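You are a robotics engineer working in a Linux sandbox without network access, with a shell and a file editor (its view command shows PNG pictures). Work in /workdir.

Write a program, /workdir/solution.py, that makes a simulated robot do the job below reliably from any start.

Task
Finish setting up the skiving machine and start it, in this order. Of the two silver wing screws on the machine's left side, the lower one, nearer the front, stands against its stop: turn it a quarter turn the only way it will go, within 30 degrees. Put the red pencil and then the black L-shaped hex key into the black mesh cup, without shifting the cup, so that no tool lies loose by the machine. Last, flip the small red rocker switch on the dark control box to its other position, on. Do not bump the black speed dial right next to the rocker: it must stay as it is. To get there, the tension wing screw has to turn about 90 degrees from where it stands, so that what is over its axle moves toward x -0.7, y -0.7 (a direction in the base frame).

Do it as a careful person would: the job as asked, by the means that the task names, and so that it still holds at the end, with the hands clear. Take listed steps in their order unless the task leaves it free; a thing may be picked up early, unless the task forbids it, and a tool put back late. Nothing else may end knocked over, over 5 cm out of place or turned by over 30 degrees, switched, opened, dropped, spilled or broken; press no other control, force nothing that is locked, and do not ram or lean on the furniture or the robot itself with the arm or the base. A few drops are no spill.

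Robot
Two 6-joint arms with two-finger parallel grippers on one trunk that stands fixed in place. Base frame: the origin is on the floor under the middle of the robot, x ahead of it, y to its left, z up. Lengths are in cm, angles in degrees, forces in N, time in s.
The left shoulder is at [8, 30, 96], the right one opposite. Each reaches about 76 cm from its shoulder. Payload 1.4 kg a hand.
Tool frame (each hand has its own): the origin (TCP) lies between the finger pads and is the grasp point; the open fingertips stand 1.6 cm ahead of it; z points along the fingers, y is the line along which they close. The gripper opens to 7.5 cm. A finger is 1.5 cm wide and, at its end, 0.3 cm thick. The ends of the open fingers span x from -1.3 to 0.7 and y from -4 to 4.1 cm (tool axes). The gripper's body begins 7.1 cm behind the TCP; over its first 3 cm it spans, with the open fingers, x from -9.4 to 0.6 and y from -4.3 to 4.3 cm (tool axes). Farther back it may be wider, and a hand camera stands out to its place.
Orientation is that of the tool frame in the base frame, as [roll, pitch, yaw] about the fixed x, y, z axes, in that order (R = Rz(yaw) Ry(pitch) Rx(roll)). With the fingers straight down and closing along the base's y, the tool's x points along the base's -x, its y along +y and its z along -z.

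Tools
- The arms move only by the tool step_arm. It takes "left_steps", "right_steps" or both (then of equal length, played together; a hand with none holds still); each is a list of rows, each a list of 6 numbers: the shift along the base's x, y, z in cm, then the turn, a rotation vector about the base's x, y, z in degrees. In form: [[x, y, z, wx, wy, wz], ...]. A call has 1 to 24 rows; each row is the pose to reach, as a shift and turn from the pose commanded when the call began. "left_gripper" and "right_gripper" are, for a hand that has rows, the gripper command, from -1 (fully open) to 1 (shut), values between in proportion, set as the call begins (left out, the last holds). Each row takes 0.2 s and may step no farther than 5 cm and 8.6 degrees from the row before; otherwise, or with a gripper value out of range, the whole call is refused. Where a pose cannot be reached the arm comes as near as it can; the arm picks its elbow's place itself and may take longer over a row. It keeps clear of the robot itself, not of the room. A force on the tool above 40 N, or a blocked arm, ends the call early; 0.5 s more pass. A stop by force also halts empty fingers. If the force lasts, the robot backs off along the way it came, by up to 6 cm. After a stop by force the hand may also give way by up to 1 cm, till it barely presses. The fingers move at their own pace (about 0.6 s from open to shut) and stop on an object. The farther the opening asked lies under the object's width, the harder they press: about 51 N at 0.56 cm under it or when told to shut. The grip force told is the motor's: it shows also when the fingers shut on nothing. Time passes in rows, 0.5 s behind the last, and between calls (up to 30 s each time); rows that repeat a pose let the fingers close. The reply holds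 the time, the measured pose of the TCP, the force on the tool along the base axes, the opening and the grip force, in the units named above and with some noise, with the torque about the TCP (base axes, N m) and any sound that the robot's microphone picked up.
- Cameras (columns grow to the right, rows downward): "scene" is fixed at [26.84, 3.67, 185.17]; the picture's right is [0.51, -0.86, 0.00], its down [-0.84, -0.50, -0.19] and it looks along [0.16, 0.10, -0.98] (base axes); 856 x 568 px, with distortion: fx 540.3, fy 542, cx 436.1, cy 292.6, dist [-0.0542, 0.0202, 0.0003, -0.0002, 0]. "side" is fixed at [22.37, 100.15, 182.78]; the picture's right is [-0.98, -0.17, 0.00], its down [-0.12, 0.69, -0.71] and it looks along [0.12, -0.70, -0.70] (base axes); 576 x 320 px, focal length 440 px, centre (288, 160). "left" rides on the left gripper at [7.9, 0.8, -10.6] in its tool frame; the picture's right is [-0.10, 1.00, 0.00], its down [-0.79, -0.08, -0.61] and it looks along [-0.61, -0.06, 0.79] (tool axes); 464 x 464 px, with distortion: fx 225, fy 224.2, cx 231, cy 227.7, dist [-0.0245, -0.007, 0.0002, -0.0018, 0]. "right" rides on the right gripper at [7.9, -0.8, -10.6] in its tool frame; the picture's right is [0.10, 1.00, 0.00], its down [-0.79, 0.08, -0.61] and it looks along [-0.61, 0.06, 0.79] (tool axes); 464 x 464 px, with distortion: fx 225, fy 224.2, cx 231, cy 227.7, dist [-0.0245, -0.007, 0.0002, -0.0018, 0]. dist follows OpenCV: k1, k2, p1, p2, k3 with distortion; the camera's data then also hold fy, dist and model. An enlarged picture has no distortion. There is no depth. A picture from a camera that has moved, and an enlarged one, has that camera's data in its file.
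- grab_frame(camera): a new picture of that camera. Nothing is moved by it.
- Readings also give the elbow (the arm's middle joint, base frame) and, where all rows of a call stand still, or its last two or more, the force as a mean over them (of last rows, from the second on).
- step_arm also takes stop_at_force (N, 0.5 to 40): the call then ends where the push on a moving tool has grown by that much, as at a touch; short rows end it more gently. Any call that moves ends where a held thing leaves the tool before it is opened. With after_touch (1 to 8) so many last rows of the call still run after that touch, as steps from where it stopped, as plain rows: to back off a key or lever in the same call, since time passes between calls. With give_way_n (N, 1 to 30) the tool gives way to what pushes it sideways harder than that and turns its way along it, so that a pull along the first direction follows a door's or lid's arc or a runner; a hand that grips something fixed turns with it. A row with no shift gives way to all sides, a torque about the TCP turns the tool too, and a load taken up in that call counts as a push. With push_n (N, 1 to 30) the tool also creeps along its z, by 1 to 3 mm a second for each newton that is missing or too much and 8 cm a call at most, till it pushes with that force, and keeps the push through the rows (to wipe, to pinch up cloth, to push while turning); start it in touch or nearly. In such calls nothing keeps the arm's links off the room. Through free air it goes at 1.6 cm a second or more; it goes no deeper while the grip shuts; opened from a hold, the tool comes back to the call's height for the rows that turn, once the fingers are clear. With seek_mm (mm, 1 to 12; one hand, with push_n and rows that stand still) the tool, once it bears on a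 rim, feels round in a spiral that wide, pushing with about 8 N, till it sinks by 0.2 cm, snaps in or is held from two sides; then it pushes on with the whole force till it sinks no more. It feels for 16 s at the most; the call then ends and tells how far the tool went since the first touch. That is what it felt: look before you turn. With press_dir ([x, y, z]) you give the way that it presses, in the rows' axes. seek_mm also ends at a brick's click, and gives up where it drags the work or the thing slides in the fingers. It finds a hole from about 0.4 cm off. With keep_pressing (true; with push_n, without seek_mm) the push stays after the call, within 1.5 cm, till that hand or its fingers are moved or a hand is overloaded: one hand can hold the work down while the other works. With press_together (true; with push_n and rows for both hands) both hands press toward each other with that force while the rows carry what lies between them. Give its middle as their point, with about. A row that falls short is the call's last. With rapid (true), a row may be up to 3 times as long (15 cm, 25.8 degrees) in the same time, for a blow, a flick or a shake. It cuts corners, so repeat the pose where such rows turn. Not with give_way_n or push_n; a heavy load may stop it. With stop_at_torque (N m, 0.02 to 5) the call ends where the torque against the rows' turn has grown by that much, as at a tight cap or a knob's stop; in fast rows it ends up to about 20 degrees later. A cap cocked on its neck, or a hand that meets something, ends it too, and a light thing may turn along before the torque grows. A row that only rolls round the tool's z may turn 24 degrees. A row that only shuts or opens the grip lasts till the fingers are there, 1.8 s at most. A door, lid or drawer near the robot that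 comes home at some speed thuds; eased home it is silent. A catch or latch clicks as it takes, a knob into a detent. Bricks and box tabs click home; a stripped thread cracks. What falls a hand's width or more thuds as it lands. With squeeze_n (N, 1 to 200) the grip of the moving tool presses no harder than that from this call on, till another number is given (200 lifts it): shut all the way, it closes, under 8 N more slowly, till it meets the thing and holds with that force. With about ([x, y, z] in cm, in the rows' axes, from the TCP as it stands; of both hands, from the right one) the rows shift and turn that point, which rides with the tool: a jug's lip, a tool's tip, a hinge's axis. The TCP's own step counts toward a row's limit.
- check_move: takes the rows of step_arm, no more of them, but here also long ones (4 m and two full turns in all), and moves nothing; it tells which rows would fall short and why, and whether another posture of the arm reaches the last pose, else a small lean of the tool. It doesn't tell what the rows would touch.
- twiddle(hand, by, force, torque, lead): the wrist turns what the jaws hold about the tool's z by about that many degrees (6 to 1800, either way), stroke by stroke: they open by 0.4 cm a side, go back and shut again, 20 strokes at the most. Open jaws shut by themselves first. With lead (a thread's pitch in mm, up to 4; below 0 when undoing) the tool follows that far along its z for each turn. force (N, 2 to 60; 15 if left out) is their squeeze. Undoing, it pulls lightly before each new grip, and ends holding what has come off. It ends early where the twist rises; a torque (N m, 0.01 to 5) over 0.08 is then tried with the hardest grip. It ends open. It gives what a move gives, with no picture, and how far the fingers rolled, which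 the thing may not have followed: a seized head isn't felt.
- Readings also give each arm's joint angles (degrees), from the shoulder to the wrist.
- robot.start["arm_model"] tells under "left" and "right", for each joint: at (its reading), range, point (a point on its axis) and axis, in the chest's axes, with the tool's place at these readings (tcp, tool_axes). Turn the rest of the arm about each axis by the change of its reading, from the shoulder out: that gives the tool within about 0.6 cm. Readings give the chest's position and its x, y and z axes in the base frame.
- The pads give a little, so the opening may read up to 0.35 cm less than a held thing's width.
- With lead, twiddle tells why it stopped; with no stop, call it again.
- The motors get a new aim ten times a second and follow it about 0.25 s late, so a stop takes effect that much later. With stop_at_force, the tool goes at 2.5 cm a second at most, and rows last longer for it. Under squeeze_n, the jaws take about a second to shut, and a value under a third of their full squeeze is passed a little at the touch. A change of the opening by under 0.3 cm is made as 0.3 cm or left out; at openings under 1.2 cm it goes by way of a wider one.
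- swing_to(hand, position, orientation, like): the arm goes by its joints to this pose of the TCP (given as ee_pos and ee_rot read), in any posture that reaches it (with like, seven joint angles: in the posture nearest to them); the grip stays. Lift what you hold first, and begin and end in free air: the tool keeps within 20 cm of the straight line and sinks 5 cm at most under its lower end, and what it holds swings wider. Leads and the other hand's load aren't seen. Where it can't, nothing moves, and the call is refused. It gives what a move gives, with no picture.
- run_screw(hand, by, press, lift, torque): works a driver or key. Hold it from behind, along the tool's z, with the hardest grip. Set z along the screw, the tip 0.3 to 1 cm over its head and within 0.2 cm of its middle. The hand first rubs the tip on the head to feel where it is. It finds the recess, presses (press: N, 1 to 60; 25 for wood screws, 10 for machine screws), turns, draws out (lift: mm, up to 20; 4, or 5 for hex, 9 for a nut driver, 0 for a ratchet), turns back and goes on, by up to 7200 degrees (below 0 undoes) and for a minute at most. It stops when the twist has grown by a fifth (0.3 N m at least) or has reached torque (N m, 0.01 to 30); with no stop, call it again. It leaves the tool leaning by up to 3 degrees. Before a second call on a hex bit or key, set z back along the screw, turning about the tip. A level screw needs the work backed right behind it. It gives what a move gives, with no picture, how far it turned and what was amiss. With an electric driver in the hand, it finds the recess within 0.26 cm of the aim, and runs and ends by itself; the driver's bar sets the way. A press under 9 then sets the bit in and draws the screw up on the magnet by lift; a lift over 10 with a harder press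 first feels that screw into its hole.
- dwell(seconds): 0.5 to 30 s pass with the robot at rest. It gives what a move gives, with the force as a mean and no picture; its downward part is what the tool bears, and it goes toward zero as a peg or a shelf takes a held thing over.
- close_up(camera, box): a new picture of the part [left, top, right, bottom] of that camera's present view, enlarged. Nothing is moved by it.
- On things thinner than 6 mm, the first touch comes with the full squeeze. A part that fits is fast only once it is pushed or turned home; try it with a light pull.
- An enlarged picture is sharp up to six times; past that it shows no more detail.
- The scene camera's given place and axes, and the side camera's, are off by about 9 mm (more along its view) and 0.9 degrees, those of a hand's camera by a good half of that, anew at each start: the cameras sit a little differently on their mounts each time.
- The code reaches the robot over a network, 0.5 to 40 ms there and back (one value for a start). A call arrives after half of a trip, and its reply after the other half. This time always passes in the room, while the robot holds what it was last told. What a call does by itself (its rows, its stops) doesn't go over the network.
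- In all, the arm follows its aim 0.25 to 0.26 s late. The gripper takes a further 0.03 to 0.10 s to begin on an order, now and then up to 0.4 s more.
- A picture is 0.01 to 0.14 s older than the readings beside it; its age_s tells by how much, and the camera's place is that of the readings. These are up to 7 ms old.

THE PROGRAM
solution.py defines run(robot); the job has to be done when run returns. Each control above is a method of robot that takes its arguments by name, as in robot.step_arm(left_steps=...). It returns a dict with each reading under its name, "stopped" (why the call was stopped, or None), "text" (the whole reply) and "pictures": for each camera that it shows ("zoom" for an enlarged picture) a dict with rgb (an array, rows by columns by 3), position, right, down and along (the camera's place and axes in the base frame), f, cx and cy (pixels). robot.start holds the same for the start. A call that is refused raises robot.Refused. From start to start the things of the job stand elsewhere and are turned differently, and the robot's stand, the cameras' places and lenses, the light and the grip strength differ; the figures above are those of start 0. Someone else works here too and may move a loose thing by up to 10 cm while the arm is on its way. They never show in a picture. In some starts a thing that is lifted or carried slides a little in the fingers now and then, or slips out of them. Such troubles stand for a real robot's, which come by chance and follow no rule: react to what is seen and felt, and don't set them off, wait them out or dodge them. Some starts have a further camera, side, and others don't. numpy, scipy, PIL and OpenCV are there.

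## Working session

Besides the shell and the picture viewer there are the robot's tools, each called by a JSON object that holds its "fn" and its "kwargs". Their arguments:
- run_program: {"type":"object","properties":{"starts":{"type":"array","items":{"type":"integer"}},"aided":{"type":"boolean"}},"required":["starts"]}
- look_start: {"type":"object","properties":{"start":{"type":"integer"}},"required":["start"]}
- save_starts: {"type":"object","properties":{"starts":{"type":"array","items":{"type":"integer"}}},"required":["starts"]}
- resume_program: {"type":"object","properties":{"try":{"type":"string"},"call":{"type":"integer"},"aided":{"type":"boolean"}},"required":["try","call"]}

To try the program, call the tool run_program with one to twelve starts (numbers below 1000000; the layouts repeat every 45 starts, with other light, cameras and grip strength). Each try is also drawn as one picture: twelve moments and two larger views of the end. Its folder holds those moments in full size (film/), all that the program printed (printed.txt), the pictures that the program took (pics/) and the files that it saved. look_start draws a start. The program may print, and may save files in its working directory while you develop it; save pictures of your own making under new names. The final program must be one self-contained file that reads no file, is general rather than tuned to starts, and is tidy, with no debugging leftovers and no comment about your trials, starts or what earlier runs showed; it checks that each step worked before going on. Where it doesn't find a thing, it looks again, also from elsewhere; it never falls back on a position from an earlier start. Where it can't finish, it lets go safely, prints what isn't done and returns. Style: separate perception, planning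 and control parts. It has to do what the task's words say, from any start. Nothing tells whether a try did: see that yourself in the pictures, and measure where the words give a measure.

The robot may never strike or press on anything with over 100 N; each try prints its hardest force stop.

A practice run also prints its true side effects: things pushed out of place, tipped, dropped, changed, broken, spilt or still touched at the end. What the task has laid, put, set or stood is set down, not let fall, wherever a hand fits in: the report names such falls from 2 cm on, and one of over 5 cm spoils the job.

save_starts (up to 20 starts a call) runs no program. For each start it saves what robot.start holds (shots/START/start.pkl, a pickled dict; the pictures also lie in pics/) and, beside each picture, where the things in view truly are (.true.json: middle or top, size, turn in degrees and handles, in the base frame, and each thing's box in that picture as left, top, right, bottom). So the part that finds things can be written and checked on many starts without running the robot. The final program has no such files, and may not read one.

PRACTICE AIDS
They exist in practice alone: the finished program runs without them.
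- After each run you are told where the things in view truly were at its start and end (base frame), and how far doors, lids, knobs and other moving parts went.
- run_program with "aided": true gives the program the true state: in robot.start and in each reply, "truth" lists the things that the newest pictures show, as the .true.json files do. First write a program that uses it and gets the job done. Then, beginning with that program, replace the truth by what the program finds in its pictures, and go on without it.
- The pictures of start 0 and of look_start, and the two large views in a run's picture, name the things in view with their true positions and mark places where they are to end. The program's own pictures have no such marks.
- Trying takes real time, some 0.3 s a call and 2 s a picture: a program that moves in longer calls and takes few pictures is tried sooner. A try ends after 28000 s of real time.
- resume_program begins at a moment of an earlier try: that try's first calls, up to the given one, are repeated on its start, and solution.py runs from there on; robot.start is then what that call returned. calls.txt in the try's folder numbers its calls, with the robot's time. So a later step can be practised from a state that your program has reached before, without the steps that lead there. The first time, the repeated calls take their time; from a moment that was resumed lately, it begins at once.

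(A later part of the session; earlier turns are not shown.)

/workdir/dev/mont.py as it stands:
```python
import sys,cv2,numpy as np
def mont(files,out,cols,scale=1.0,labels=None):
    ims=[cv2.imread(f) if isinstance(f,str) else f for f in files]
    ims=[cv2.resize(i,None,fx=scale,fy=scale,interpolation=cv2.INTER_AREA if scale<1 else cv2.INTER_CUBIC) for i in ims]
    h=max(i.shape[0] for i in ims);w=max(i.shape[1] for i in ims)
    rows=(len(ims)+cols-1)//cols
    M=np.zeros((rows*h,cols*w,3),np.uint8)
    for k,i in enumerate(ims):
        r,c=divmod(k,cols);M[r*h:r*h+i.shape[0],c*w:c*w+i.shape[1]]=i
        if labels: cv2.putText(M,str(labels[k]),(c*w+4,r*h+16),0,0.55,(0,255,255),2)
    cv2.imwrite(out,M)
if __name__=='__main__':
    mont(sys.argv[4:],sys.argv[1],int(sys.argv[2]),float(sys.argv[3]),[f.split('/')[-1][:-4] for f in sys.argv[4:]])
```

```bash
cd /workdir && cat src/b_perception.py
```

```text
# =============================================================================
# Perception
# =============================================================================

DEBUG = []


class Picture:
    """A picture with its pinhole camera."""

    DIRECTIONS = 16

    def __init__(self, rgb, focal, centre, pose):
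        self.rgb, self.focal, self.centre, self.pose = rgb, focal, centre, pose
        self.size = len(rgb)
        self.clear = np.ones(rgb.shape[:2], np.uint8)

    @classmethod
    def of(cls, data):
        pose = shift(data["position"])
        pose[:3, :3] = Rotation.from_matrix(np.column_stack([data["right"], data["down"], data["along"]])).as_matrix()
        return cls(np.asarray(data["rgb"]), float(data["f"]), np.array([data["cx"], data["cy"]], float), pose)

    def reduced(self, factor):
        size = int(self.size * min(factor, 1))
        scale = size / self.size
        rgb, clear = (cv2.resize(image, (size, size), interpolation=cv2.INTER_AREA) for image in (self.rgb, self.clear))
        smaller = Picture(rgb, self.focal * scale, (self.centre + 0.5) * scale - 0.5, self.pose)
        smaller.clear = clear
        return smaller

    def project(self, points):
        """The pixels and the depths of points."""
        local = transform(inverse(self.pose), points)
        depth = local[..., 2]
        return self.centre + self.focal * local[..., :2] / np.maximum(depth, 0.1)[..., None], depth

    def hide(self, points):
        """Marks what lies behind the convex hull of points as not seen."""
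        pixels, _ = self.project(points)
        cv2.fillConvexPoly(self.clear, cv2.convexHull(np.clip(pixels, -9999, 9999).astype(np.int32)), 0)

    def shows(self, pixels):
        inside = ((pixels > 2) & (pixels < self.size - 3)).all(axis=-1)
        column, row = np.moveaxis(np.clip(pixels, 0, self.size - 1).astype(int), -1, 0)
        return inside & (self.clear[row, column] > 0)

    @cached_property
    def levels(self):
        return np.log(cv2.GaussianBlur(self.rgb.astype(np.float32), (0, 0), 0.8) + 20)

    @cached_property
    def redness(self):
        return self.levels[..., 0] - self.levels[..., 1]

    @cached_property
    def darkness(self):
        return -self.levels[..., 0]

    @cached_property
    def gradient(self):
        """The gradient of the log brightness, in units of what makes a faint edge."""
        grey = cv2.GaussianBlur(self.rgb.astype(np.float32).mean(axis=2), (0, 0), 1.0)
        level = np.log(grey + 25)
        gradient = np.dstack([cv2.Sobel(level, cv2.CV_32F, 1, 0), cv2.Sobel(level, cv2.CV_32F, 0, 1)]) / 8
        return gradient / max(0.008, 2.5 * np.percentile(length(gradient), 30))

    @cached_property
    def edge_distances(self):
        """For each direction of the gradient, every pixel's distance to such an edge."""
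        across, down = (np.clip(100 * self.gradient[..., i], -3e4, 3e4).astype(np.int16) for i in (0, 1))
        edges = (cv2.Canny(across, down, 100, 200, L2gradient=True) > 0) & (self.clear > 0)
        direction, step = heading(self.gradient), 360 / self.DIRECTIONS
        others = [~edges | (np.abs(wrapped(direction - step * k)) > step) for k in range(self.DIRECTIONS)]
        return [cv2.distanceTransform(other.astype(np.uint8), cv2.DIST_L2, 3) for other in others]

    def edge_nearness(self, tolerance):
        """How much nearer each pixel is to an edge of each direction than its surroundings are."""
        maps = [np.exp(-(np.minimum(distance / tolerance, 5)) ** 2 / 2) for distance in self.edge_distances]
        width = int(10 * tolerance) + 10
        return np.array([near - 0.7 * cv2.blur(near, (width, width)) for near in maps]) * self.clear


def sample(image, pixels):
    """An image's values at a table of pixels."""
    pixels = pixels.astype(np.float32)
    return cv2.remap(image, pixels[..., 0], pixels[..., 1], cv2.INTER_LINEAR, borderMode=cv2.BORDER_REPLICATE)


def right_of(directions):
    return directions[..., ::-1] * (-1, 1)


def points_along(edges, counts):
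    """Evenly spread points on edges, each with a second point a little farther along."""
    index = np.repeat(np.arange(len(edges)), counts)
    fraction = np.concatenate([(np.arange(count) + 0.5) / count for count in counts])
    start, way = edges[index, 0], edges[index, 1] - edges[index, 0]
    points = start + fraction[:, None] * way
    return np.stack([points, points + 0.1 * unit(way)]), index


def rank_poses(picture, edges, poses, tolerance):
    """How well the edges of a model lie on those of the picture, at each of the poses."""
    sizes = length(edges[:, 1] - edges[:, 0])
    points, _ = points_along(edges, np.clip(np.sqrt(sizes).round().astype(int), 1, 4))
    nearness, scores = picture.edge_nearness(tolerance), []
    for part in np.array_split(poses, len(poses) // 2000 + 1):
        pixels, ahead = (picture.project(transform(part, p))[0] for p in points)
        direction = np.round(heading(right_of(ahead - pixels)) * picture.DIRECTIONS / 360).astype(int)
        column, row = np.moveaxis(np.clip(pixels, 0, picture.size - 1).round().astype(int), -1, 0)
        seen = picture.shows(pixels)
        total = (nearness[direction % picture.DIRECTIONS, row, column] * seen).sum(axis=1)
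        scores.append(total / np.sqrt(seen.sum(axis=1) + 10))
    return np.concatenate(scores)


def measure_edges(picture, edges, pose, reach):
    """Looks across a model's edges for the picture's edges.

    Gives the points tried, their normals in the picture, the offsets of what was
    found (nan for nothing) and the edges that the points belong to.
    """
    ends, depths = picture.project(transform(pose, edges))
    counts = np.clip(length(ends[:, 1] - ends[:, 0]) / 7, 1, 10).astype(int)
    points, index = points_along(edges, counts)
    points = transform(pose, points)
    (pixels, ahead), _ = picture.project(points)
    seen = picture.shows(pixels) & (depths[index].min(axis=1) > 2)
    points, pixels, normals = points[0, seen], pixels[seen], right_of(unit(ahead - pixels)[seen])
    if not seen.any():
        return points, normals, np.empty(0), index[seen]
    steps = np.arange(-reach - 1, reach + 2)
    gradient = sample(picture.gradient, pixels[:, None] + steps[:, None] * normals[:, None])
    across = (gradient * normals[:, None]).sum(axis=-1)
    before, middle, after = across[:, :-2], across[:, 1:-1], across[:, 2:]
    is_edge = (middle >= before) & (middle > after) & (middle > 1) & (middle > 0.88 * length(gradient[:, 1:-1]))
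    merit = is_edge * np.sqrt(np.abs(middle)) * np.exp(-(steps[1:-1] / reach) ** 2)
    best = np.arange(len(merit)), merit.argmax(axis=1)
    bend = np.minimum(before[best] - 2 * middle[best] + after[best], -1e-6)
    offsets = steps[1:-1][best[1]] + (before[best] - after[best]) / (2 * bend)
    return points, normals, np.where(is_edge[best], offsets, np.nan), index[seen]


Fit = namedtuple("Fit", "pose found share covariance")


def is_sound(fit, found, share):
    return fit.found >= found and fit.share >= share


def fit_edges(views, start, expected, doubt, reaches=(8, 6, 4, 3, 2, 2)):
    """Refines a model's pose on (picture, edges) pairs that were taken from one camera pose.

    The fit begins at start. It leans toward expected as far as the doubt about
    that (cm, degrees, at the camera) warrants.
    """
    camera, pose = views[0][0].pose, start
    stiffness = 1 / np.repeat(doubt, 3) ** 2
    for reach in reaches:
        slopes, offsets = [], []
        for picture, edges in views:
            points, normals, found, _ = measure_edges(picture, edges, pose, reach)
            local = transform(inverse(camera), points)
            by_shift = np.column_stack([normals, -(normals * local[:, :2]).sum(axis=1) / local[:, 2]])
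            by_shift *= picture.focal / local[:, 2:]
            slopes.append(np.hstack([by_shift, np.radians(np.cross(local, by_shift))]))
            offsets.append(found)
        tried = np.concatenate(offsets)
        slopes, offsets = np.vstack(slopes)[np.isfinite(tried)], tried[np.isfinite(tried)]
        strayed, step = six_values(inverse(camera) @ pose @ inverse(expected) @ camera), np.zeros(6)
        for _ in range(3):
            weighted = slopes.T * 0.25 / (1 + ((offsets - slopes @ step) / (0.4 * reach)) ** 2) ** 2
            covariance = np.linalg.inv(weighted @ slopes + np.diag(stiffness))
            step = covariance @ (weighted @ offsets - stiffness * strayed)
        pose = camera @ disturbance(step) @ inverse(camera) @ pose
    found = int((np.abs(offsets - slopes @ step) < 1.2).sum())
    return Fit(pose, found, found / max(len(tried), 1), covariance)


def best_fit(views, candidates, tolerance, expected, doubt):
    """Fits a model from the most promising of many candidate poses."""
    picture, edges = views[0]
    marks = np.array([edges.min(axis=(0, 1)), edges.max(axis=(0, 1)), edges[0, 0]])
    leaders = candidates[np.argsort(-rank_poses(picture, edges, candidates, tolerance))[:300]]
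    fits = []
    while len(leaders) and len(fits) < 8:
        first = leaders[0]
        fits.append(fit_edges(views, first, first if expected is None else expected, doubt))
        pixels, _ = picture.project(transform(leaders, marks))
        leaders = leaders[length(pixels - pixels[0]).max(axis=1) > 2 * tolerance]
    return max(fits, key=lambda fit: fit.found * fit.share)


def refind(views, expected, doubt):
    """Fits a model that is about at the expected pose."""
    camera = views[0][0].pose
    errors = disturbance(RANDOM.normal(size=(6000, 6)) * np.repeat(doubt, 3) * RANDOM.uniform(0.3, 1.3, (6000, 1)))
    return best_fit(views, camera @ errors @ inverse(camera) @ expected, 4, expected, doubt)


def in_front(machine, poses):
    """Those of the poses that lie on the stretch of bench in front of the machine."""
    local = origin(inverse(machine) @ poses)
    return poses[(local[:, 0] > -64) & (local[:, 0] < -16) & (local[:, 1] > -80) & (local[:, 1] < 35)]


def standing_poses(picture, where, step, mark, height, yaws, least_dip=20):
    """Upright poses at a height that bring a model's mark onto a grid of pixels, where a mask allows."""
    pixels = step * np.argwhere((where & (picture.clear > 0))[::step, ::step])[:, ::-1]
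    rays = unit(np.column_stack([pixels - picture.centre, np.full(len(pixels), picture.focal)])) @ picture.pose[:3, :3].T
    rays = rays[rays[:, 2] < -np.sin(np.radians(least_dip))]
    spots = origin(picture.pose) + rays * (height + mark[2] - picture.pose[2, 3]) / rays[:, 2:]
    return (shift(spots)[:, None] @ turn(Z, yaws) @ shift(-mark)).reshape(-1, 4, 4)


def outline(picture, pose, corners):
    """The edges that bound a dark convex body in a picture."""
    pixels, _ = picture.project(transform(pose, corners))
    return closed(corners[cv2.convexHull(pixels.astype(np.float32), clockwise=True, returnPoints=False).ravel()])


def search_machine(pictures):
    """Looks for the machine anywhere in pictures whose camera may be well off its given pose."""
    views = [(picture, MACHINE_EDGES) for picture in pictures]
    for error in (0, -6, 6):
        poses = standing_poses(pictures[0], True, 5, MACHINE_MIDDLE, BENCH + AXLE_HEIGHT + error,
                               np.arange(-80, 81, 5), least_dip=12)
        fit = best_fit(views, poses, 3, None, (3, 8))
        if is_sound(fit, 120, 0.55):
            return fit
    return None


def search_cup(picture, machine):
    """The likeliest pose of the cup in a wide view, or None."""
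    poses = np.vstack([standing_poses(picture, True, 4, CUP_HEIGHT * Z, BENCH + error, [0.0]) for error in (-1, 1)])
    poses = in_front(machine, poses)
    if not len(poses):
        return None
    fit = best_fit([(picture, CUP_RINGS)], poses, 3, None, (1, 1))
    return upright(fit.pose, CUP_HEIGHT) if is_sound(fit, 20, 0.35) else None


def confirm_cup(picture, pose):
    """The exact pose of the cup if it is about at pose, else None."""
    picture = picture.reduced(10 * length(origin(picture.pose) - transform(pose, CUP_HEIGHT * Z)) / picture.focal)
    wall = outline(picture, pose, CUP_WALL)
    sides = wall[wall[:, 0, 2] != wall[:, 1, 2]]
    edges = np.vstack([outline(picture, pose, CUP_RIM), outline(picture, pose, CUP_BASE), CUP_MOUTH, sides])
    fit = refind([(picture, edges)], pose, (1.2, 1.5))
    DEBUG.append(fit)
    return shift(origin(upright(fit.pose, CUP_HEIGHT))) if is_sound(fit, 40, 0.5) else None


def search_box(picture, machine):
    """The likeliest pose of the control box in a wide view, or None."""
    poses = standing_poses(picture, picture.redness > 0.45, 4, ROCKER_PIVOT + 0.55 * Z, BENCH, np.arange(0, 360, 6))
    poses = in_front(machine, poses)
    if not len(poses):
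        return None
    edges = np.vstack([closed(BOX_CORNERS[:4]), closed(BOX_CORNERS[4:8]), closed(rocker_face(0))])
    return upright(best_fit([(picture, edges)], poses, 4, None, (1, 1)).pose, ROCKER_PIVOT[2])


def confirm_box(picture, pose):
    """The exact pose of the control box if it is about at pose, else None."""
    body = outline(picture, pose, BOX_CORNERS)
    fits = [refind([(picture, np.vstack([body, closed(rocker_face(tilt))]))], pose, (1.2, 1.5)) for tilt in (OFF, ON)]
    fit = max(fits, key=lambda fit: fit.found)
    DEBUG.append(fit)
    return upright(fit.pose, ROCKER_PIVOT[2]) if is_sound(fit, 40, 0.5) else None


def stroke_strengths(picture, tool, strokes, poses, unseen=0.0):
    """For each pose, from 0 to 1, how clearly lines of a tool's colour and width run along the strokes."""
    colour = getattr(picture, tool.colour)
    points, _ = points_along(strokes, [8] * len(strokes))
    strengths = []
    for part in np.array_split(poses, len(poses) // 10000 + 1):
        (pixels, depths), (ahead, _) = (picture.project(transform(part, p)) for p in points)
        aside = right_of(unit(ahead - pixels)) * (1.5 + 2 * tool.radius * picture.focal / np.maximum(depths, 5))[..., None]
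        contrasts = sample(colour, pixels) - np.array([sample(colour, pixels + aside), sample(colour, pixels - aside)])
        weaker, stronger = np.sort(np.tanh(np.maximum(contrasts, 0) / 0.3), axis=0)
        strengths.append(np.where(picture.shows(pixels), 0.75 * weaker + 0.25 * stronger, unseen))
    return np.vstack(strengths).mean(axis=-1)


def match_tool(picture, tool, poses, unseen=0.0):
    """Homes in on a lying tool from candidate poses. Gives the best pose and its score."""
    def rate(poses):
        return (stroke_strengths(picture, tool, tool.strokes, poses, unseen)
                - 0.5 * stroke_strengths(picture, tool, tool.gaps, poses))

    for scale in (1, 0.5, 0.25):
        leaders = poses[np.argsort(-rate(poses))[:40]]
        changes = disturbance(RANDOM.normal(size=(50 * len(leaders), 6)) * (0.8, 0.2, 0, 0, 0, 2) * scale)
        poses = np.repeat(leaders, 50, axis=0) @ changes
    scores = rate(poses)
    DEBUG.append(scores.max())
    return poses[scores.argmax()], scores.max()


def search_tool(tool, picture, machine):
    """The likeliest pose of a lying tool in a wide view, or None."""
    thin = cv2.morphologyEx(getattr(picture, tool.colour), cv2.MORPH_TOPHAT, np.ones((21, 21))) > 0.3
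    poses = standing_poses(picture, thin, 2, 0 * Z, BENCH + tool.radius, np.arange(0, 180, 4), least_dip=25)
    poses = in_front(machine, poses)
    if not len(poses):
        return None
    poses = poses[np.argsort(-stroke_strengths(picture, tool, tool.axes[:1] * 0.7, poses))[:4000]]
    pose, score = match_tool(picture, tool, np.vstack([poses @ flip for flip in (np.eye(4), *turn(np.eye(3), 180))]))
    return pose if score > 0.6 else None


def confirm_tool(tool, picture, pose):
    """The exact pose of a tool if it lies about at pose, else None."""
    nearby = pose @ disturbance(RANDOM.normal(size=(4000, 6)) * (1.0, 1.0, 0, 0, 0, 3))
    pose, score = match_tool(picture, tool, nearby, unseen=0.6)
    return pose if score > 0.76 else None


def find_leaning_pencil(picture, cup):
    """The pose of the pencil if it stands in the cup, leaning on its rim, else None."""
    foot_side, across = combinations(np.arange(0, 360, 4), np.arange(-140, 141, 10))
    reach = CUP_BORE - PENCIL.radius
    feet = transform(turn(Z, foot_side), (reach, 0, CUP_FLOOR + 0.2))
    ways = transform(turn(Z, foot_side + 180 + across), (reach, 0, CUP_HEIGHT)) - feet
    poses = (cup @ shift(feet) @ turn(Z, heading(ways)) @ turn(Y, -np.degrees(np.arcsin(unit(ways)[:, 2])))
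             @ shift(PENCIL.axes[0, 1]))
    scores = (stroke_strengths(picture, PENCIL, PENCIL.strokes, poses)
              - 0.5 * stroke_strengths(picture, PENCIL, PENCIL.gaps, poses))
    DEBUG.append(scores.max())
    return poses[scores.argmax()] if scores.max() > 0.55 else None


def finger_edges(opening):
    """The outline of both fingers as the hand camera sees it, in the tool frame."""
    corners = np.array([(0.76, 2.08, -4.8), (0.72, 0.64, -1.31), (0.69, 0.16, 1.49),
                        (0.43, 0.0, 1.62), (-0.71, -0.06, 1.32), (-4.59, 0.14, -3.2)]) + opening / 2 * Y
    edges = np.stack([corners[:-1], corners[1:]], axis=1)
    return np.concatenate([edges, edges[:, ::-1] * (1, -1, 1)])


def hide_gripper(picture, tool, opening):
    finger = np.array([(1.0, -0.2, 2.0), (1.0, 0.6, 2.0), (-1, -0.2, 2.0), (-9.5, -0.3, -5), (1, -0.3, -6),
                       (1, 2.7, -5), (-9.5, 2.7, -5), (1, 2.7, -8)]) + opening / 2 * Y
    body = np.column_stack(combinations((1.2, -9), (-4.8, 4.8), (-5.3, -12)))
    for part in (finger, finger * (1, -1, 1), body):
        picture.hide(transform(tool, part))


class Calibration:
    """Works out the arms' joint offsets, the camera mounts and the machine's pose from sightings."""

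    ARM_DOUBT = np.array([0.8, 2.5, 4, 4, 2.5, 2.5, 0.45, 0.45, 0.45, 0.3, 0.3, 0.3])
    MACHINE_DOUBT = np.array([10, 10, 0.5, 10])
    PLAY = np.diag(np.repeat((0.15, 0.3), 3) ** 2)

    def __init__(self, arms, machine):
        self.arms, self.first_guess, self.machine = arms, machine, machine
        self.doubt = np.concatenate([self.ARM_DOUBT] * len(arms) + [self.MACHINE_DOUBT])
        self.values = np.zeros(len(self.doubt))
        self.sightings = []

    def add(self, arm, fit, of_fingers=False):
        """Takes in a fit of the machine, or of the arm's own fingers, made at the arm's present pose."""
        covariance = fit.covariance + self.PLAY * (0.01 if of_fingers else 1)
        weights = np.linalg.inv(np.linalg.cholesky(covariance))
        joints = None if of_fingers else arm.joints - arm.kinematics.offsets
        self.sightings.append((self.arms.index(arm), joints, inverse(arm.camera) @ fit.pose, weights))
        self.values = least_squares(self.misfit, self.values, loss="soft_l1", f_scale=2).x
        offsets, mounts, self.machine = self.unpack(self.values)
        for each, offset, mount in zip(self.arms, offsets, mounts):
            each.kinematics.offsets, each.mount = offset, mount

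    def unpack(self, values):
        of_arms, of_machine = values[:-4].reshape(-1, 12), values[-4:]
        mounts = [arm.lens.pose @ disturbance(error) for arm, error in zip(self.arms, of_arms[:, 6:])]
        return of_arms[:, :6], mounts, self.first_guess @ shift(of_machine[:3]) @ turn(Z, of_machine[3])

    def misfit(self, values):
        offsets, mounts, machine = self.unpack(values)
        misfits = [values / self.doubt]
        for index, joints, seen, weights in self.sightings:
            expected = inverse(mounts[index])
            if joints is not None:
                expected = expected @ inverse(self.arms[index].kinematics.tool(joints + offsets[index])) @ machine
            misfits.append(weights @ six_values(seen @ inverse(expected)))
        return np.concatenate(misfits)
```

```bash
cd /workdir && cat src/c_planning.py; cat dev/e5.py dev/lib.py
```

```text
# =============================================================================
# Planning
# =============================================================================

# A block is a box grown by its rounding; with a ring, it is swept round its z axis at that radius.
Block = namedtuple("Block", "pose half rounding ring", defaults=(0.0, 0.0))


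def box(frame, x0, x1, y0, y1, z0, z1):
    low, high = np.array([x0, y0, z0]), np.array([x1, y1, z1])
    return Block(frame @ shift((low + high) / 2), (high - low) / 2)


def rod(frame, start, end, radius):
    start, end = np.asarray(start, float), np.asarray(end, float)
    way = end - start
    dip = -np.degrees(np.arctan2(way[2], length(way[:2])))
    return Block(frame @ shift((start + end) / 2) @ attitude(heading(way), dip, 0), length(way) / 2 * Z, radius)


def tube(frame, inner, outer, height):
    return Block(frame @ shift(height / 2 * Z), np.array([outer - inner, 0, height]) / 2, ring=(inner + outer) / 2)


def clearance_of(centres, radii, blocks):
    """The least gap between each set of balls and the blocks."""
    least = np.full(centres.shape[:-2], np.inf)
    for pose, half, rounding, ring in blocks:
        local = transform(inverse(pose), centres)
        if ring:
            local[..., 0], local[..., 1] = length(local[..., :2]) - ring, 0
        beyond = np.maximum(np.abs(local) - half, 0)
        distances = np.sqrt(np.einsum("...i,...i", beyond, beyond))
        least = np.minimum(least, (distances - radii).min(axis=-1) - rounding)
    return least


BASE = np.eye(4)
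CROSSBAR = box(BASE, -12, 16.5, -48, 48, 60, 85.5)
SURROUNDINGS = [box(BASE, -100, 150, -150, 150, 60, BENCH), CROSSBAR, box(BASE, -9, 5, -5, 5, 60, 200),
                rod(BASE, (6, 30, 85), (6, 30, 97), 6), rod(BASE, (6, -30, 85), (6, -30, 97), 6)]


def arm_blocks(kinematics, joints):
    corners = [origin(link) for link in kinematics.links(joints)]
    return [rod(BASE, start, end, radius) for start, end, radius in zip(corners, corners[1:], (6, 9, 11))]


def machine_blocks(machine):
    """The machine, and the space around it that the hands keep out of."""
    body = [(-12.7, 24, -46, -4.7, -5.3, 5.2), (-9, 24, -46, -4.7, 0, 7.7), (-14.3, -4, -18, -4.1, 3.7, 6),
            (-17.5, -12, -32, -7, -5.3, 2.2), (-8.8, -6, -4.7, -1.7, 3.9, 6), (-0.5, 0.8, -4.7, -1.8, -0.9, 6.7),
            (4.5, 7.5, -4.7, -1.5, 1.7, 5.7), (-16, 3, -5, 0, -5.3, -4.3), (-7.5, 12, -24, -10, 4, 25),
            (-14, -3, -11, -6.5, 18, 23)]
    rods = [((-8.3, -2.5, 4.8), (-14.3, -2.7, 0), 0.8), ((-14.8, -2.7, -0.3), (-15.2, -2.7, -0.5), 1.4),
            ((-12.5, -2.7, -3.2), (-14.8, -2.7, -3.2), 1.3)]
    around = [(1.5, 10, 10, 52, -5.3, -2.6), (10, 22, 10, 36, -5.3, 9), (6, 22, 38, 54, -5.3, 23),
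              (-20, 22, 54, 90, -5.3, 27), (22, 60, -100, 100, -5.3, 120), (-32, 22, -100, -60, -5.3, 14)]
    return [box(machine, *sides) for sides in body + around] + [rod(machine, *ends) for ends in rods]


def control_box_blocks(pose):
    """The box, and its dial with room to spare."""
    (x0, y0, _), (x1, y1, top) = BOX_CORNERS.min(axis=0), BOX_CORNERS.max(axis=0)
    return [box(pose, x0, x1, y0, y1, 0, top), tube(pose @ shift(DIAL * (1, 1, 0)), 0, 3.0, DIAL[2] + 1.5)]


def tool_blocks(tool, pose):
    return [rod(pose, *ends, tool.radius) for ends in tool.axes]


def tool_balls(tool, pose):
    """Balls (x, y, z, radius) along a tool, in the frame that its pose is given in."""
    ends = transform(pose, tool.axes)
    centres = np.vstack([np.linspace(a, b, int(length(b - a) / 0.7) + 2) for a, b in ends])
    return np.column_stack([centres, np.full(len(centres), tool.radius)])


class Space:
    """Where one arm, with its hand and what that holds, is clear of a set of blocks."""

    def __init__(self, kinematics, hand_balls, blocks):
        self.kinematics, self.hand_balls, self.blocks = kinematics, hand_balls, blocks

    def clearance(self, joints):
        """The robot keeps off its crossbar by what the motors read, so that is allowed for as well."""
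        true, as_read = (self.kinematics.balls(each, self.hand_balls) for each in (joints, joints - self.kinematics.offsets))
        return np.minimum(clearance_of(*true, self.blocks), clearance_of(*as_read, [CROSSBAR]))

    def rate(self, poses):
        """The joint angles, the joint slack and the clearance of each of a stack of tool poses."""
        joints = self.kinematics.joints(poses)
        slack = self.kinematics.slack(joints)
        clearance = np.full(slack.shape, -np.inf)
        clearance[slack > 0] = self.clearance(joints[slack > 0])
        return joints, slack, clearance

    def route(self, start, goal, margin):
        """Joint waypoints from start to goal; near its ends the way may be as tight as they are."""
        ends = np.array([start, goal])
        room_at_ends = self.clearance(ends) - 0.2

        def is_free(joints):
            eased = room_at_ends + 0.08 * np.maximum(np.abs(joints[:, None] - ends).max(axis=-1) - 3, 0)
            return self.clearance(joints) >= np.minimum(margin, eased.min(axis=1))

        def connects(a, b):
            return is_free(np.linspace(a, b, int(np.abs(a - b).max() / 2) + 2)).all()

        if connects(start, goal):
            return [goal]
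        stops = start + RANDOM.random((900, 1)) * (goal - start)
        stops += RANDOM.normal(size=(900, 6)) * RANDOM.uniform(5, 40, (900, 1))
        stops = stops[self.kinematics.slack(stops) > 3]
        stops = stops[is_free(stops)]
        from_start, to_goal = [], []
        for stop in stops[np.argsort(length(stops - start) + length(stops - goal))][:250]:
            first, second = connects(start, stop), connects(stop, goal)
            if first and second:
                return [stop, goal]
            from_start += [stop] * bool(first)
            to_goal += [stop] * bool(second)
        for a, b in itertools.product(from_start[:15], to_goal[:15]):
            if connects(a, b):
                return [a, b, goal]
        return None


def plan_view(space, now, target, azimuth, dip, distance, margin, leeway=25):
    """Joint angles from which the hand camera sees target, from near the wished direction."""
    count = 4000
    off = RANDOM.normal(size=(count, 3)) * RANDOM.random((count, 1))
    dips = dip + leeway * off[:, 1]
    sight = (turn(Z, azimuth) @ turn(Y, 90 + dips) @ turn(X, leeway * off[:, 0])
             @ turn(Z, RANDOM.uniform(-180, 180, count)))
    camera = target - sight[:, :3, 2] * distance * np.exp(0.2 * off[:, 2:])
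    poses = shift(camera) @ sight @ turn(Y, 15) @ shift(-space.kinematics.camera)
    joints, slack, clearance = space.rate(poses)
    cost = length(off) + length(joints - now) / 500 + np.maximum(12 - slack, 0) / 30
    cost[(slack < 3) | (clearance < margin)] = np.inf
    return joints[np.argmin(cost)] if np.isfinite(cost.min()) else None


Stroke = namedtuple("Stroke", "azimuth low high")


def pinch_pose(machine, azimuth, tilt, back=0.0):
    """The fingertips astride the screw's collar, turned by tilt about its axle; back draws them off."""
    return (machine @ shift(COLLAR) @ turn(Y, tilt) @ attitude(azimuth, 0, -90)
            @ shift((-0.4, 0, -1.1 - back)))


def plan_stroke(space, machine):
    """The widest turn about the screw's axle that the hand can make, or None."""
    tilts = np.arange(5, 66)
    for margin, least in ((1.2, 30), (0.8, 12), (0.5, 10), (0.3, 6)):
        strokes = []
        for azimuth in range(-42, -21):
            _, slack, clearance = space.rate(pinch_pose(machine, azimuth, tilts))
            usable = np.concatenate([[0], (slack > 0.5) & (clearance > margin), [0]])
            bounds = np.flatnonzero(np.diff(usable)).reshape(-1, 2)
            strokes += [Stroke(azimuth, tilts[first], tilts[last - 1]) for first, last in bounds]
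        widest = max(strokes, key=lambda stroke: stroke.high - stroke.low, default=None)
        if widest and widest.high - widest.low >= least:
            return widest
    return None


FINGERTIP = np.array([0.0, 0.0, 1.5])

# A grip is a hold (x, y, facing) and three angles of the hand: its tilt toward the camera's side,
# its skew to the tool, which the closing fingers take out, and its lean about the tool.
Insertion = namedtuple("Insertion", "pose rise cost")


def grips_for(holds, tilts, skews=(0, -14, 14, -28, 28), leans=(0, -10, 10)):
    index, *angles = combinations(np.arange(len(holds)), tilts, skews, leans)
    return np.column_stack([np.array(holds, float)[index], *angles])


def grasp_poses(tool, lying, grips, skewed=True):
    """The hand's poses with the fingertips on the bench, astride a lying tool."""
    x, y, facing, tilt, skew, lean = np.moveaxis(grips, -1, 0)
    spot = origin(lying @ shift(np.stack([x, y, 0 * x], axis=-1))) - tool.radius * Z
    level = shift(spot) @ turn(Z, heading(lying[..., :3, 0]) + facing + skew * skewed)
    return level @ turn(X, lean) @ turn(Y, -tilt) @ turn(X, 180) @ shift(-FINGERTIP)


def held_pose(tool, lying, grip):
    """Where a tool lies in the hand once the fingers have closed on it."""
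    return inverse(grasp_poses(tool, lying, grip, skewed=False)) @ lying


def grasp_costs(space, tool, lying, grips):
    """How awkward it is to come down on a lying tool with each of the grips; infinite where it cannot be done."""
    poses = grasp_poses(tool, lying, grips)
    _, slack, clearance = space.rate(np.array([shift(height * Z) @ poses for height in (1.4, 3.2, 6, 10)]))
    costs = (np.maximum(1 - slack.min(axis=0) / 15, 0) ** 2 + np.maximum(2.5 - clearance[1:].min(axis=0), 0) ** 2
             + (grips[..., 4] / 25) ** 2 + (grips[..., 5] / 9) ** 2)
    return np.where((slack.min(axis=0) > 2) & (clearance.min(axis=0) > 0.6), costs, np.inf)


def plan_insertion(space, cup, contents, load, wished_lean):
    """The pose from which a held tool is let go in the cup, having come straight down by rise; or None.

    The load is the tool's balls in the hand's frame. The wished lean is a level
    vector, as long as the tool's top should lean that way in degrees.
    """
    far_end = load[np.argmax(length(load[:, :3] - FINGERTIP)), :3] - FINGERTIP
    tilt = np.degrees(np.arctan2(far_end[2], far_end[0]))
    outward = heading(origin(cup) - space.kinematics.base)
    means, spreads = np.array([outward, *wished_lean[:2], 0, 0, 0.9]), np.array([45, 12, 12, 1.2, 1.2, 0.6])

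    def rate(values):
        azimuth, lean, aside, gap = values[:, 0], values[:, 1:3] @ (Y, -X), values[:, 3:5], values[:, 5]
        poses = turn(lean) @ attitude(azimuth, tilt, 0)
        centres = transform(poses, load[:, :3])
        lowest = centres[..., 2].min(axis=1)
        within = (centres[..., 2:] < lowest[:, None, None] + CUP_HEIGHT).astype(float)
        middle = (centres * within).sum(axis=1) / within.sum(axis=1)
        poses[:, :3, 3] = origin(cup) + np.column_stack([aside - middle[:, :2], CUP_FLOOR + load[0, 3] + gap - lowest])
        rise = CUP_HEIGHT + 2.0 - gap
        way = shift(np.multiply.outer(np.outer((0, 0.15, 0.4, 1), rise), Z)) @ poses
        _, slack, hand_room = space.rate(way)
        lowered = shift(np.outer(np.arange(8), Z))[:, None] @ poses
        wall_room, contents_room = (clearance_of(transform(lowered, load[:, :3]), load[:, 3], blocks).min(axis=0)
                                    for blocks in ([tube(cup, CUP_BORE, CUP_RADIUS, CUP_HEIGHT)], contents))
        slack, hand_room = slack.min(axis=0), hand_room.min(axis=0)
        cost = (np.maximum(1.8 - wall_room, 0) ** 2 + np.maximum(2.0 - hand_room, 0) ** 2
                + 0.5 * np.maximum(1.2 - contents_room, 0) ** 2 + np.maximum(1 - slack / 15, 0) ** 2
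                + 0.4 * (gap - 0.5) ** 2 + (length(values[:, 1:3] - wished_lean[:2]) / 20) ** 2)
        outside = length(aside) > CUP_BORE - 1
        cost[(slack < 2) | (np.minimum(wall_room, hand_room) < 0.4) | (gap < 0.3) | (gap > 3) | outside] = np.inf
        return poses, rise, cost

    values = means + spreads * RANDOM.normal(size=(400, 6))
    for scale in (0.4, 0.2):
        leaders = values[np.argsort(rate(values)[2])[:10]]
        values = np.repeat(leaders, 15, axis=0) + scale * spreads * RANDOM.normal(size=(150, 6))
    poses, rises, costs = rate(values)
    best = np.argmin(costs)
    return Insertion(poses[best], rises[best], costs[best]) if np.isfinite(costs[best]) else None


Handling = namedtuple("Handling", "hand grip lay cost")


def plan_handling(spaces, tool, lying, insertion_cost, places):
    """How to get a lying tool into the cup; the cost is infinite if there is no way.

    Gives the hand, its grip and, where it is better to turn the tool round on the
    bench first, the one of the places to lay it at. insertion_cost(hand, held)
    rates the way into the cup.
    """
    options, handy = [], []
    for (hand, space), tilt in itertools.product(spaces.items(), (30, 20, 10, 0, -10)):
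        grips = grips_for(tool.cup_holds, [tilt])
        into_cup = insertion_cost(hand, held_pose(tool, lying, grips[0]))
        costs = grasp_costs(space, tool, lying, grips) + into_cup + ((tilt - 20) / 40) ** 2
        options.append(Handling(hand, grips[np.argmin(costs)], None, costs.min()))
        handy.append((into_cup, hand, grips[0]))
    direct = min(options, key=lambda option: option.cost)
    handy = sorted(handy, key=lambda entry: entry[0])[:4]
    detour = 2.0
    if direct.cost < handy[0][0] + detour or not len(places):
        return direct
    afterwards = np.min([grasp_costs(spaces[hand], tool, places, grip) + cost for cost, hand, grip in handy], axis=0)
    afterwards = np.minimum(afterwards, 10 + handy[0][0]) + detour + length(origin(places) - origin(lying)) / 30
    grips = grips_for(tool.other_holds, (0, 20, -10, 10, -20, -30))
    for hand, space in spaces.items():
        costs = grasp_costs(space, tool, lying, grips) + (grips[:, 3] / 40) ** 2
        for index in np.argsort(costs)[:6]:
            totals = costs[index] + afterwards + grasp_costs(space, tool, places, grips[index] * (1, 1, 1, 1, 0, 1))
            options.append(Handling(hand, grips[index], places[np.argmin(totals)], totals.min()))
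    return min(options, key=lambda option: option.cost)


def free_places(machine, tool, lying, blocks):
    """Poses for a tool on the open front part of the bench, well away from the blocks."""
    spots = transform(machine, RANDOM.uniform((-48, -50, -AXLE_HEIGHT), (-33, 0, -AXLE_HEIGHT), (300, 3)))
    places = shift(spots + tool.radius * Z) @ turn(Z, RANDOM.uniform(0, 360, 300)) @ shift(-origin(lying)) @ lying
    balls = tool_balls(tool, np.eye(4))
    return places[clearance_of(transform(places, balls[:, :3]), balls[:, 3], blocks) > 4]


Press = namedtuple("Press", "pose cost")
TIP_CORNERS = np.array([(x, y, z) for x, z in ((0.55, 1.6), (-0.7, 1.35)) for y in (-0.25, 0.25)])


def plan_press(space, point):
    """The pose in which the shut fingers' lowest corner rests on a point, having come straight down; or None."""
    outward = heading(point - space.kinematics.base)
    azimuth, dip, roll = RANDOM.uniform((outward - 80, 15, -180), (outward + 80, 90, 180), (6000, 3)).T
    poses = attitude(azimuth, dip, roll)
    corners = transform(poses, TIP_CORNERS)
    weights = np.exp(-corners[..., 2:] / 0.05 + corners[..., 2:].min(axis=1, keepdims=True) / 0.05)
    poses[:, :3, 3] = point - (corners * weights).sum(axis=1) / weights.sum(axis=1)
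    _, slack, clearance = space.rate(np.array([shift(height * Z) @ poses for height in (0, 3, 7)]))
    pressed_slack = space.kinematics.slack(space.kinematics.joints(shift(-4 * Z) @ poses))
    slack = np.minimum(slack.min(axis=0), pressed_slack)
    costs = (np.maximum(1 - slack / 15, 0) ** 2 * 3 + np.maximum(1.0 - clearance[0], 0) * 3
             + np.maximum(3.5 - clearance[1:].min(axis=0), 0) ** 2 / 4 + ((75 - dip) / 45) ** 2)
    costs[(slack < 1.5) | (clearance.min(axis=0) < 0.3)] = np.inf
    best = np.argmin(costs)
    return Press(poses[best], costs[best]) if np.isfinite(costs[best]) else None
def main(robot):
    global RANDOM; RANDOM=np.random.default_rng(int(robot.start['pictures']['scene']['rgb'].sum()))
    D=Dev(robot);L=D.L
    D.calibrate(L,LEFT_VIEWS); D.shot('axial0',L,origin(D.cal.machine),2.5)
    L.grip(4.6); M=D.cal.machine
    S=plan_stroke(D.space(L),M); print(S)
    def P(pe,back=0): return pinch_pose(M,S.azimuth,pe,back)
    mid=(S.low+S.high)/2
    D.go(L,L.kinematics.joints(P(mid,4)))
    M=D.sight(L,'pre',transform(M,(-2,-2,1)),8,(.4,.8)).pose; S=plan_stroke(D.space(L,M),M); print(S)
    L.follow([P(mid,1.5)]);f=D.sight(L,'at',transform(M,(-2,-2,1)),8,(.3,.6)); M=f.pose;S=plan_stroke(D.space(L,M),M); print(S)
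    L.follow([P(mid)],step=1)
    n=int(np.ceil(90/(S.high-S.low-1)));lo=S.high-90/n-1;cur=mid
    for k in range(n):
        L.follow([P(pe) for pe in np.linspace(cur,S.high,8)[1:]],step=2.5)
        a=D.now(L,f'o{k}'); e=origin(inverse(P(S.high))@L.pose).round(1)
        L.grip(0,squeeze_n=15); L.grip(0); b=D.now(L,f'g{k}'); w=L.opening
        L.follow([P(pe) for pe in np.linspace(S.high,lo,8)[1:]],step=1.5); c=D.now(L,f's{k}')
        print(k,a,b,c,'w',w,L.opening,e,'F',L.reading('force'),L.readings['stopped']); cur=lo
        L.grip(4.6)
    L.follow([P(lo,5)]); L.grip(7.5)
    X=origin(D.cal.machine); D.view(L,X,D.yaw-85,15,18); D.shot('axial1w',L,X,8);D.shot('axial1wf',L); D.shot('axial1',L,X,2.5); print(D.now(L,'end'))
    D.go(L,np.array([-10,-10,68,78,90,0.]));R=D.R
    for k,(X,az,dip,d,r) in enumerate((((-6,-20,3),20,35,45,28),((-12,-12,0),0,40,32,18),((-12,-25,0),50,35,35,22),((-8,-16,3),-10,20,38,24))):
        X=transform(D.cal.machine,X)
        if D.view(R,X,D.yaw+az,dip,d,margin=5): D.shot(f'r{k}',R,X,r); D.shot(f'r{k}f',R); D.fingers(R,f'fr{k}')
    X=transform(D.cal.machine,(-22,-49,0))
    for k in range(2):
        if D.view(R,X,heading(X-R.kinematics.base)+k*30,45,28-8*k): D.shot(f'b{k}',R,X,12); D.shot(f'bf{k}',R)
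import sys,pickle,glob,time; sys.path.insert(0,'/workdir/dev')
from mont import mont
_src=''.join(open(f).read() for f in sorted(glob.glob('/workdir/src/*.py')))
exec(compile(_src,'lib_src','exec'))
np.set_printoptions(precision=2,suppress=True,linewidth=200)
def load(run): return pickle.load(open((glob.glob(f'/workdir/runs/{run}/log.pkl') or glob.glob(f'/workdir/runs/{run}*/log.pkl'))[0],'rb'))
def shots(run):
    L=load(run); return {e['tag']:e for e in L if 'pic' in e and e['tag']}
def bgr(p,gain=1.0):
    rgb=p.rgb if hasattr(p,'rgb') else p['rgb']
    return (255*(rgb[...,::-1]/255.)**(1/gain)).astype(np.uint8)
def draw(p,E,pose,scale=2,gain=1.3,labels=None,col=(0,255,0),im=None):
    if im is None: im=cv2.resize(bgr(p,gain),None,fx=scale,fy=scale,interpolation=cv2.INTER_CUBIC)
    uv,z=p.project(transform(pose,E)); uv=(uv+.5)*scale-.5
    for i,(e,d) in enumerate(zip(uv,z)):
        if d.min()<2 or np.abs(e).max()>5000: continue
        cv2.line(im,*[tuple(np.int32(x*16)) for x in e],col,1,cv2.LINE_AA,4)
        if labels is not None: cv2.putText(im,str(labels[i]),tuple(np.int32(e.mean(0))),0,.36,(0,0,255),1)
    return im
def read_pose(r,hand):
    M=shift(r[hand+'_ee_pos']); M[:3,:3]=Rotation.from_euler('xyz',r[hand+'_ee_rot'],degrees=True).as_matrix(); return M
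def hull_hide(p,e):
    hand=e['kw']['camera']; tool=read_pose(e['read'],hand); h=e['read'][hand+'_grip_width']/2
    for s in (1,-1):
        p.hide(transform(tool,[(x,s*(h+y),z) for x,y,z in ((1.2,-.4,2.2),(1.2,.8,2.2),(-9.5,-.6,-5),(1,-.4,-6),(1,3,-5),(-9.5,3,-5),(1,3,-8))]))
    p.hide(transform(tool,[(x,y,z) for x in (1.2,-9) for y in (-4.8,4.8) for z in (-5.3,-12)]))
def getpic(e):
    p=Picture.of(e['pic']); hull_hide(p,e); return p
RUNS=['008_start8']+[f'009_start{s}' for s in (0,22,1,5,13,31,20,11)]
def runM(run): return [e for e in load(run) if e['kind']=='M'][0]['M']
if __name__=='__main__':
    P=shots(sys.argv[1]); tags=sys.argv[4:] or list(P)
    mont([bgr(P[t]['pic']) for t in tags],'/workdir/v/a.png',int(sys.argv[2]),float(sys.argv[3]),tags)
def logpic(e):
    p=Picture.of(e['pic']); p.pose=e['camera']; p.clear=np.unpackbits(e['clear'])[:p.size**2].reshape(p.size,p.size).copy(); return p
def thing(e,name):
    t=[t for t in e['r'].get('truth') or [] if t['name']==name]; return t[0] if t else None
```

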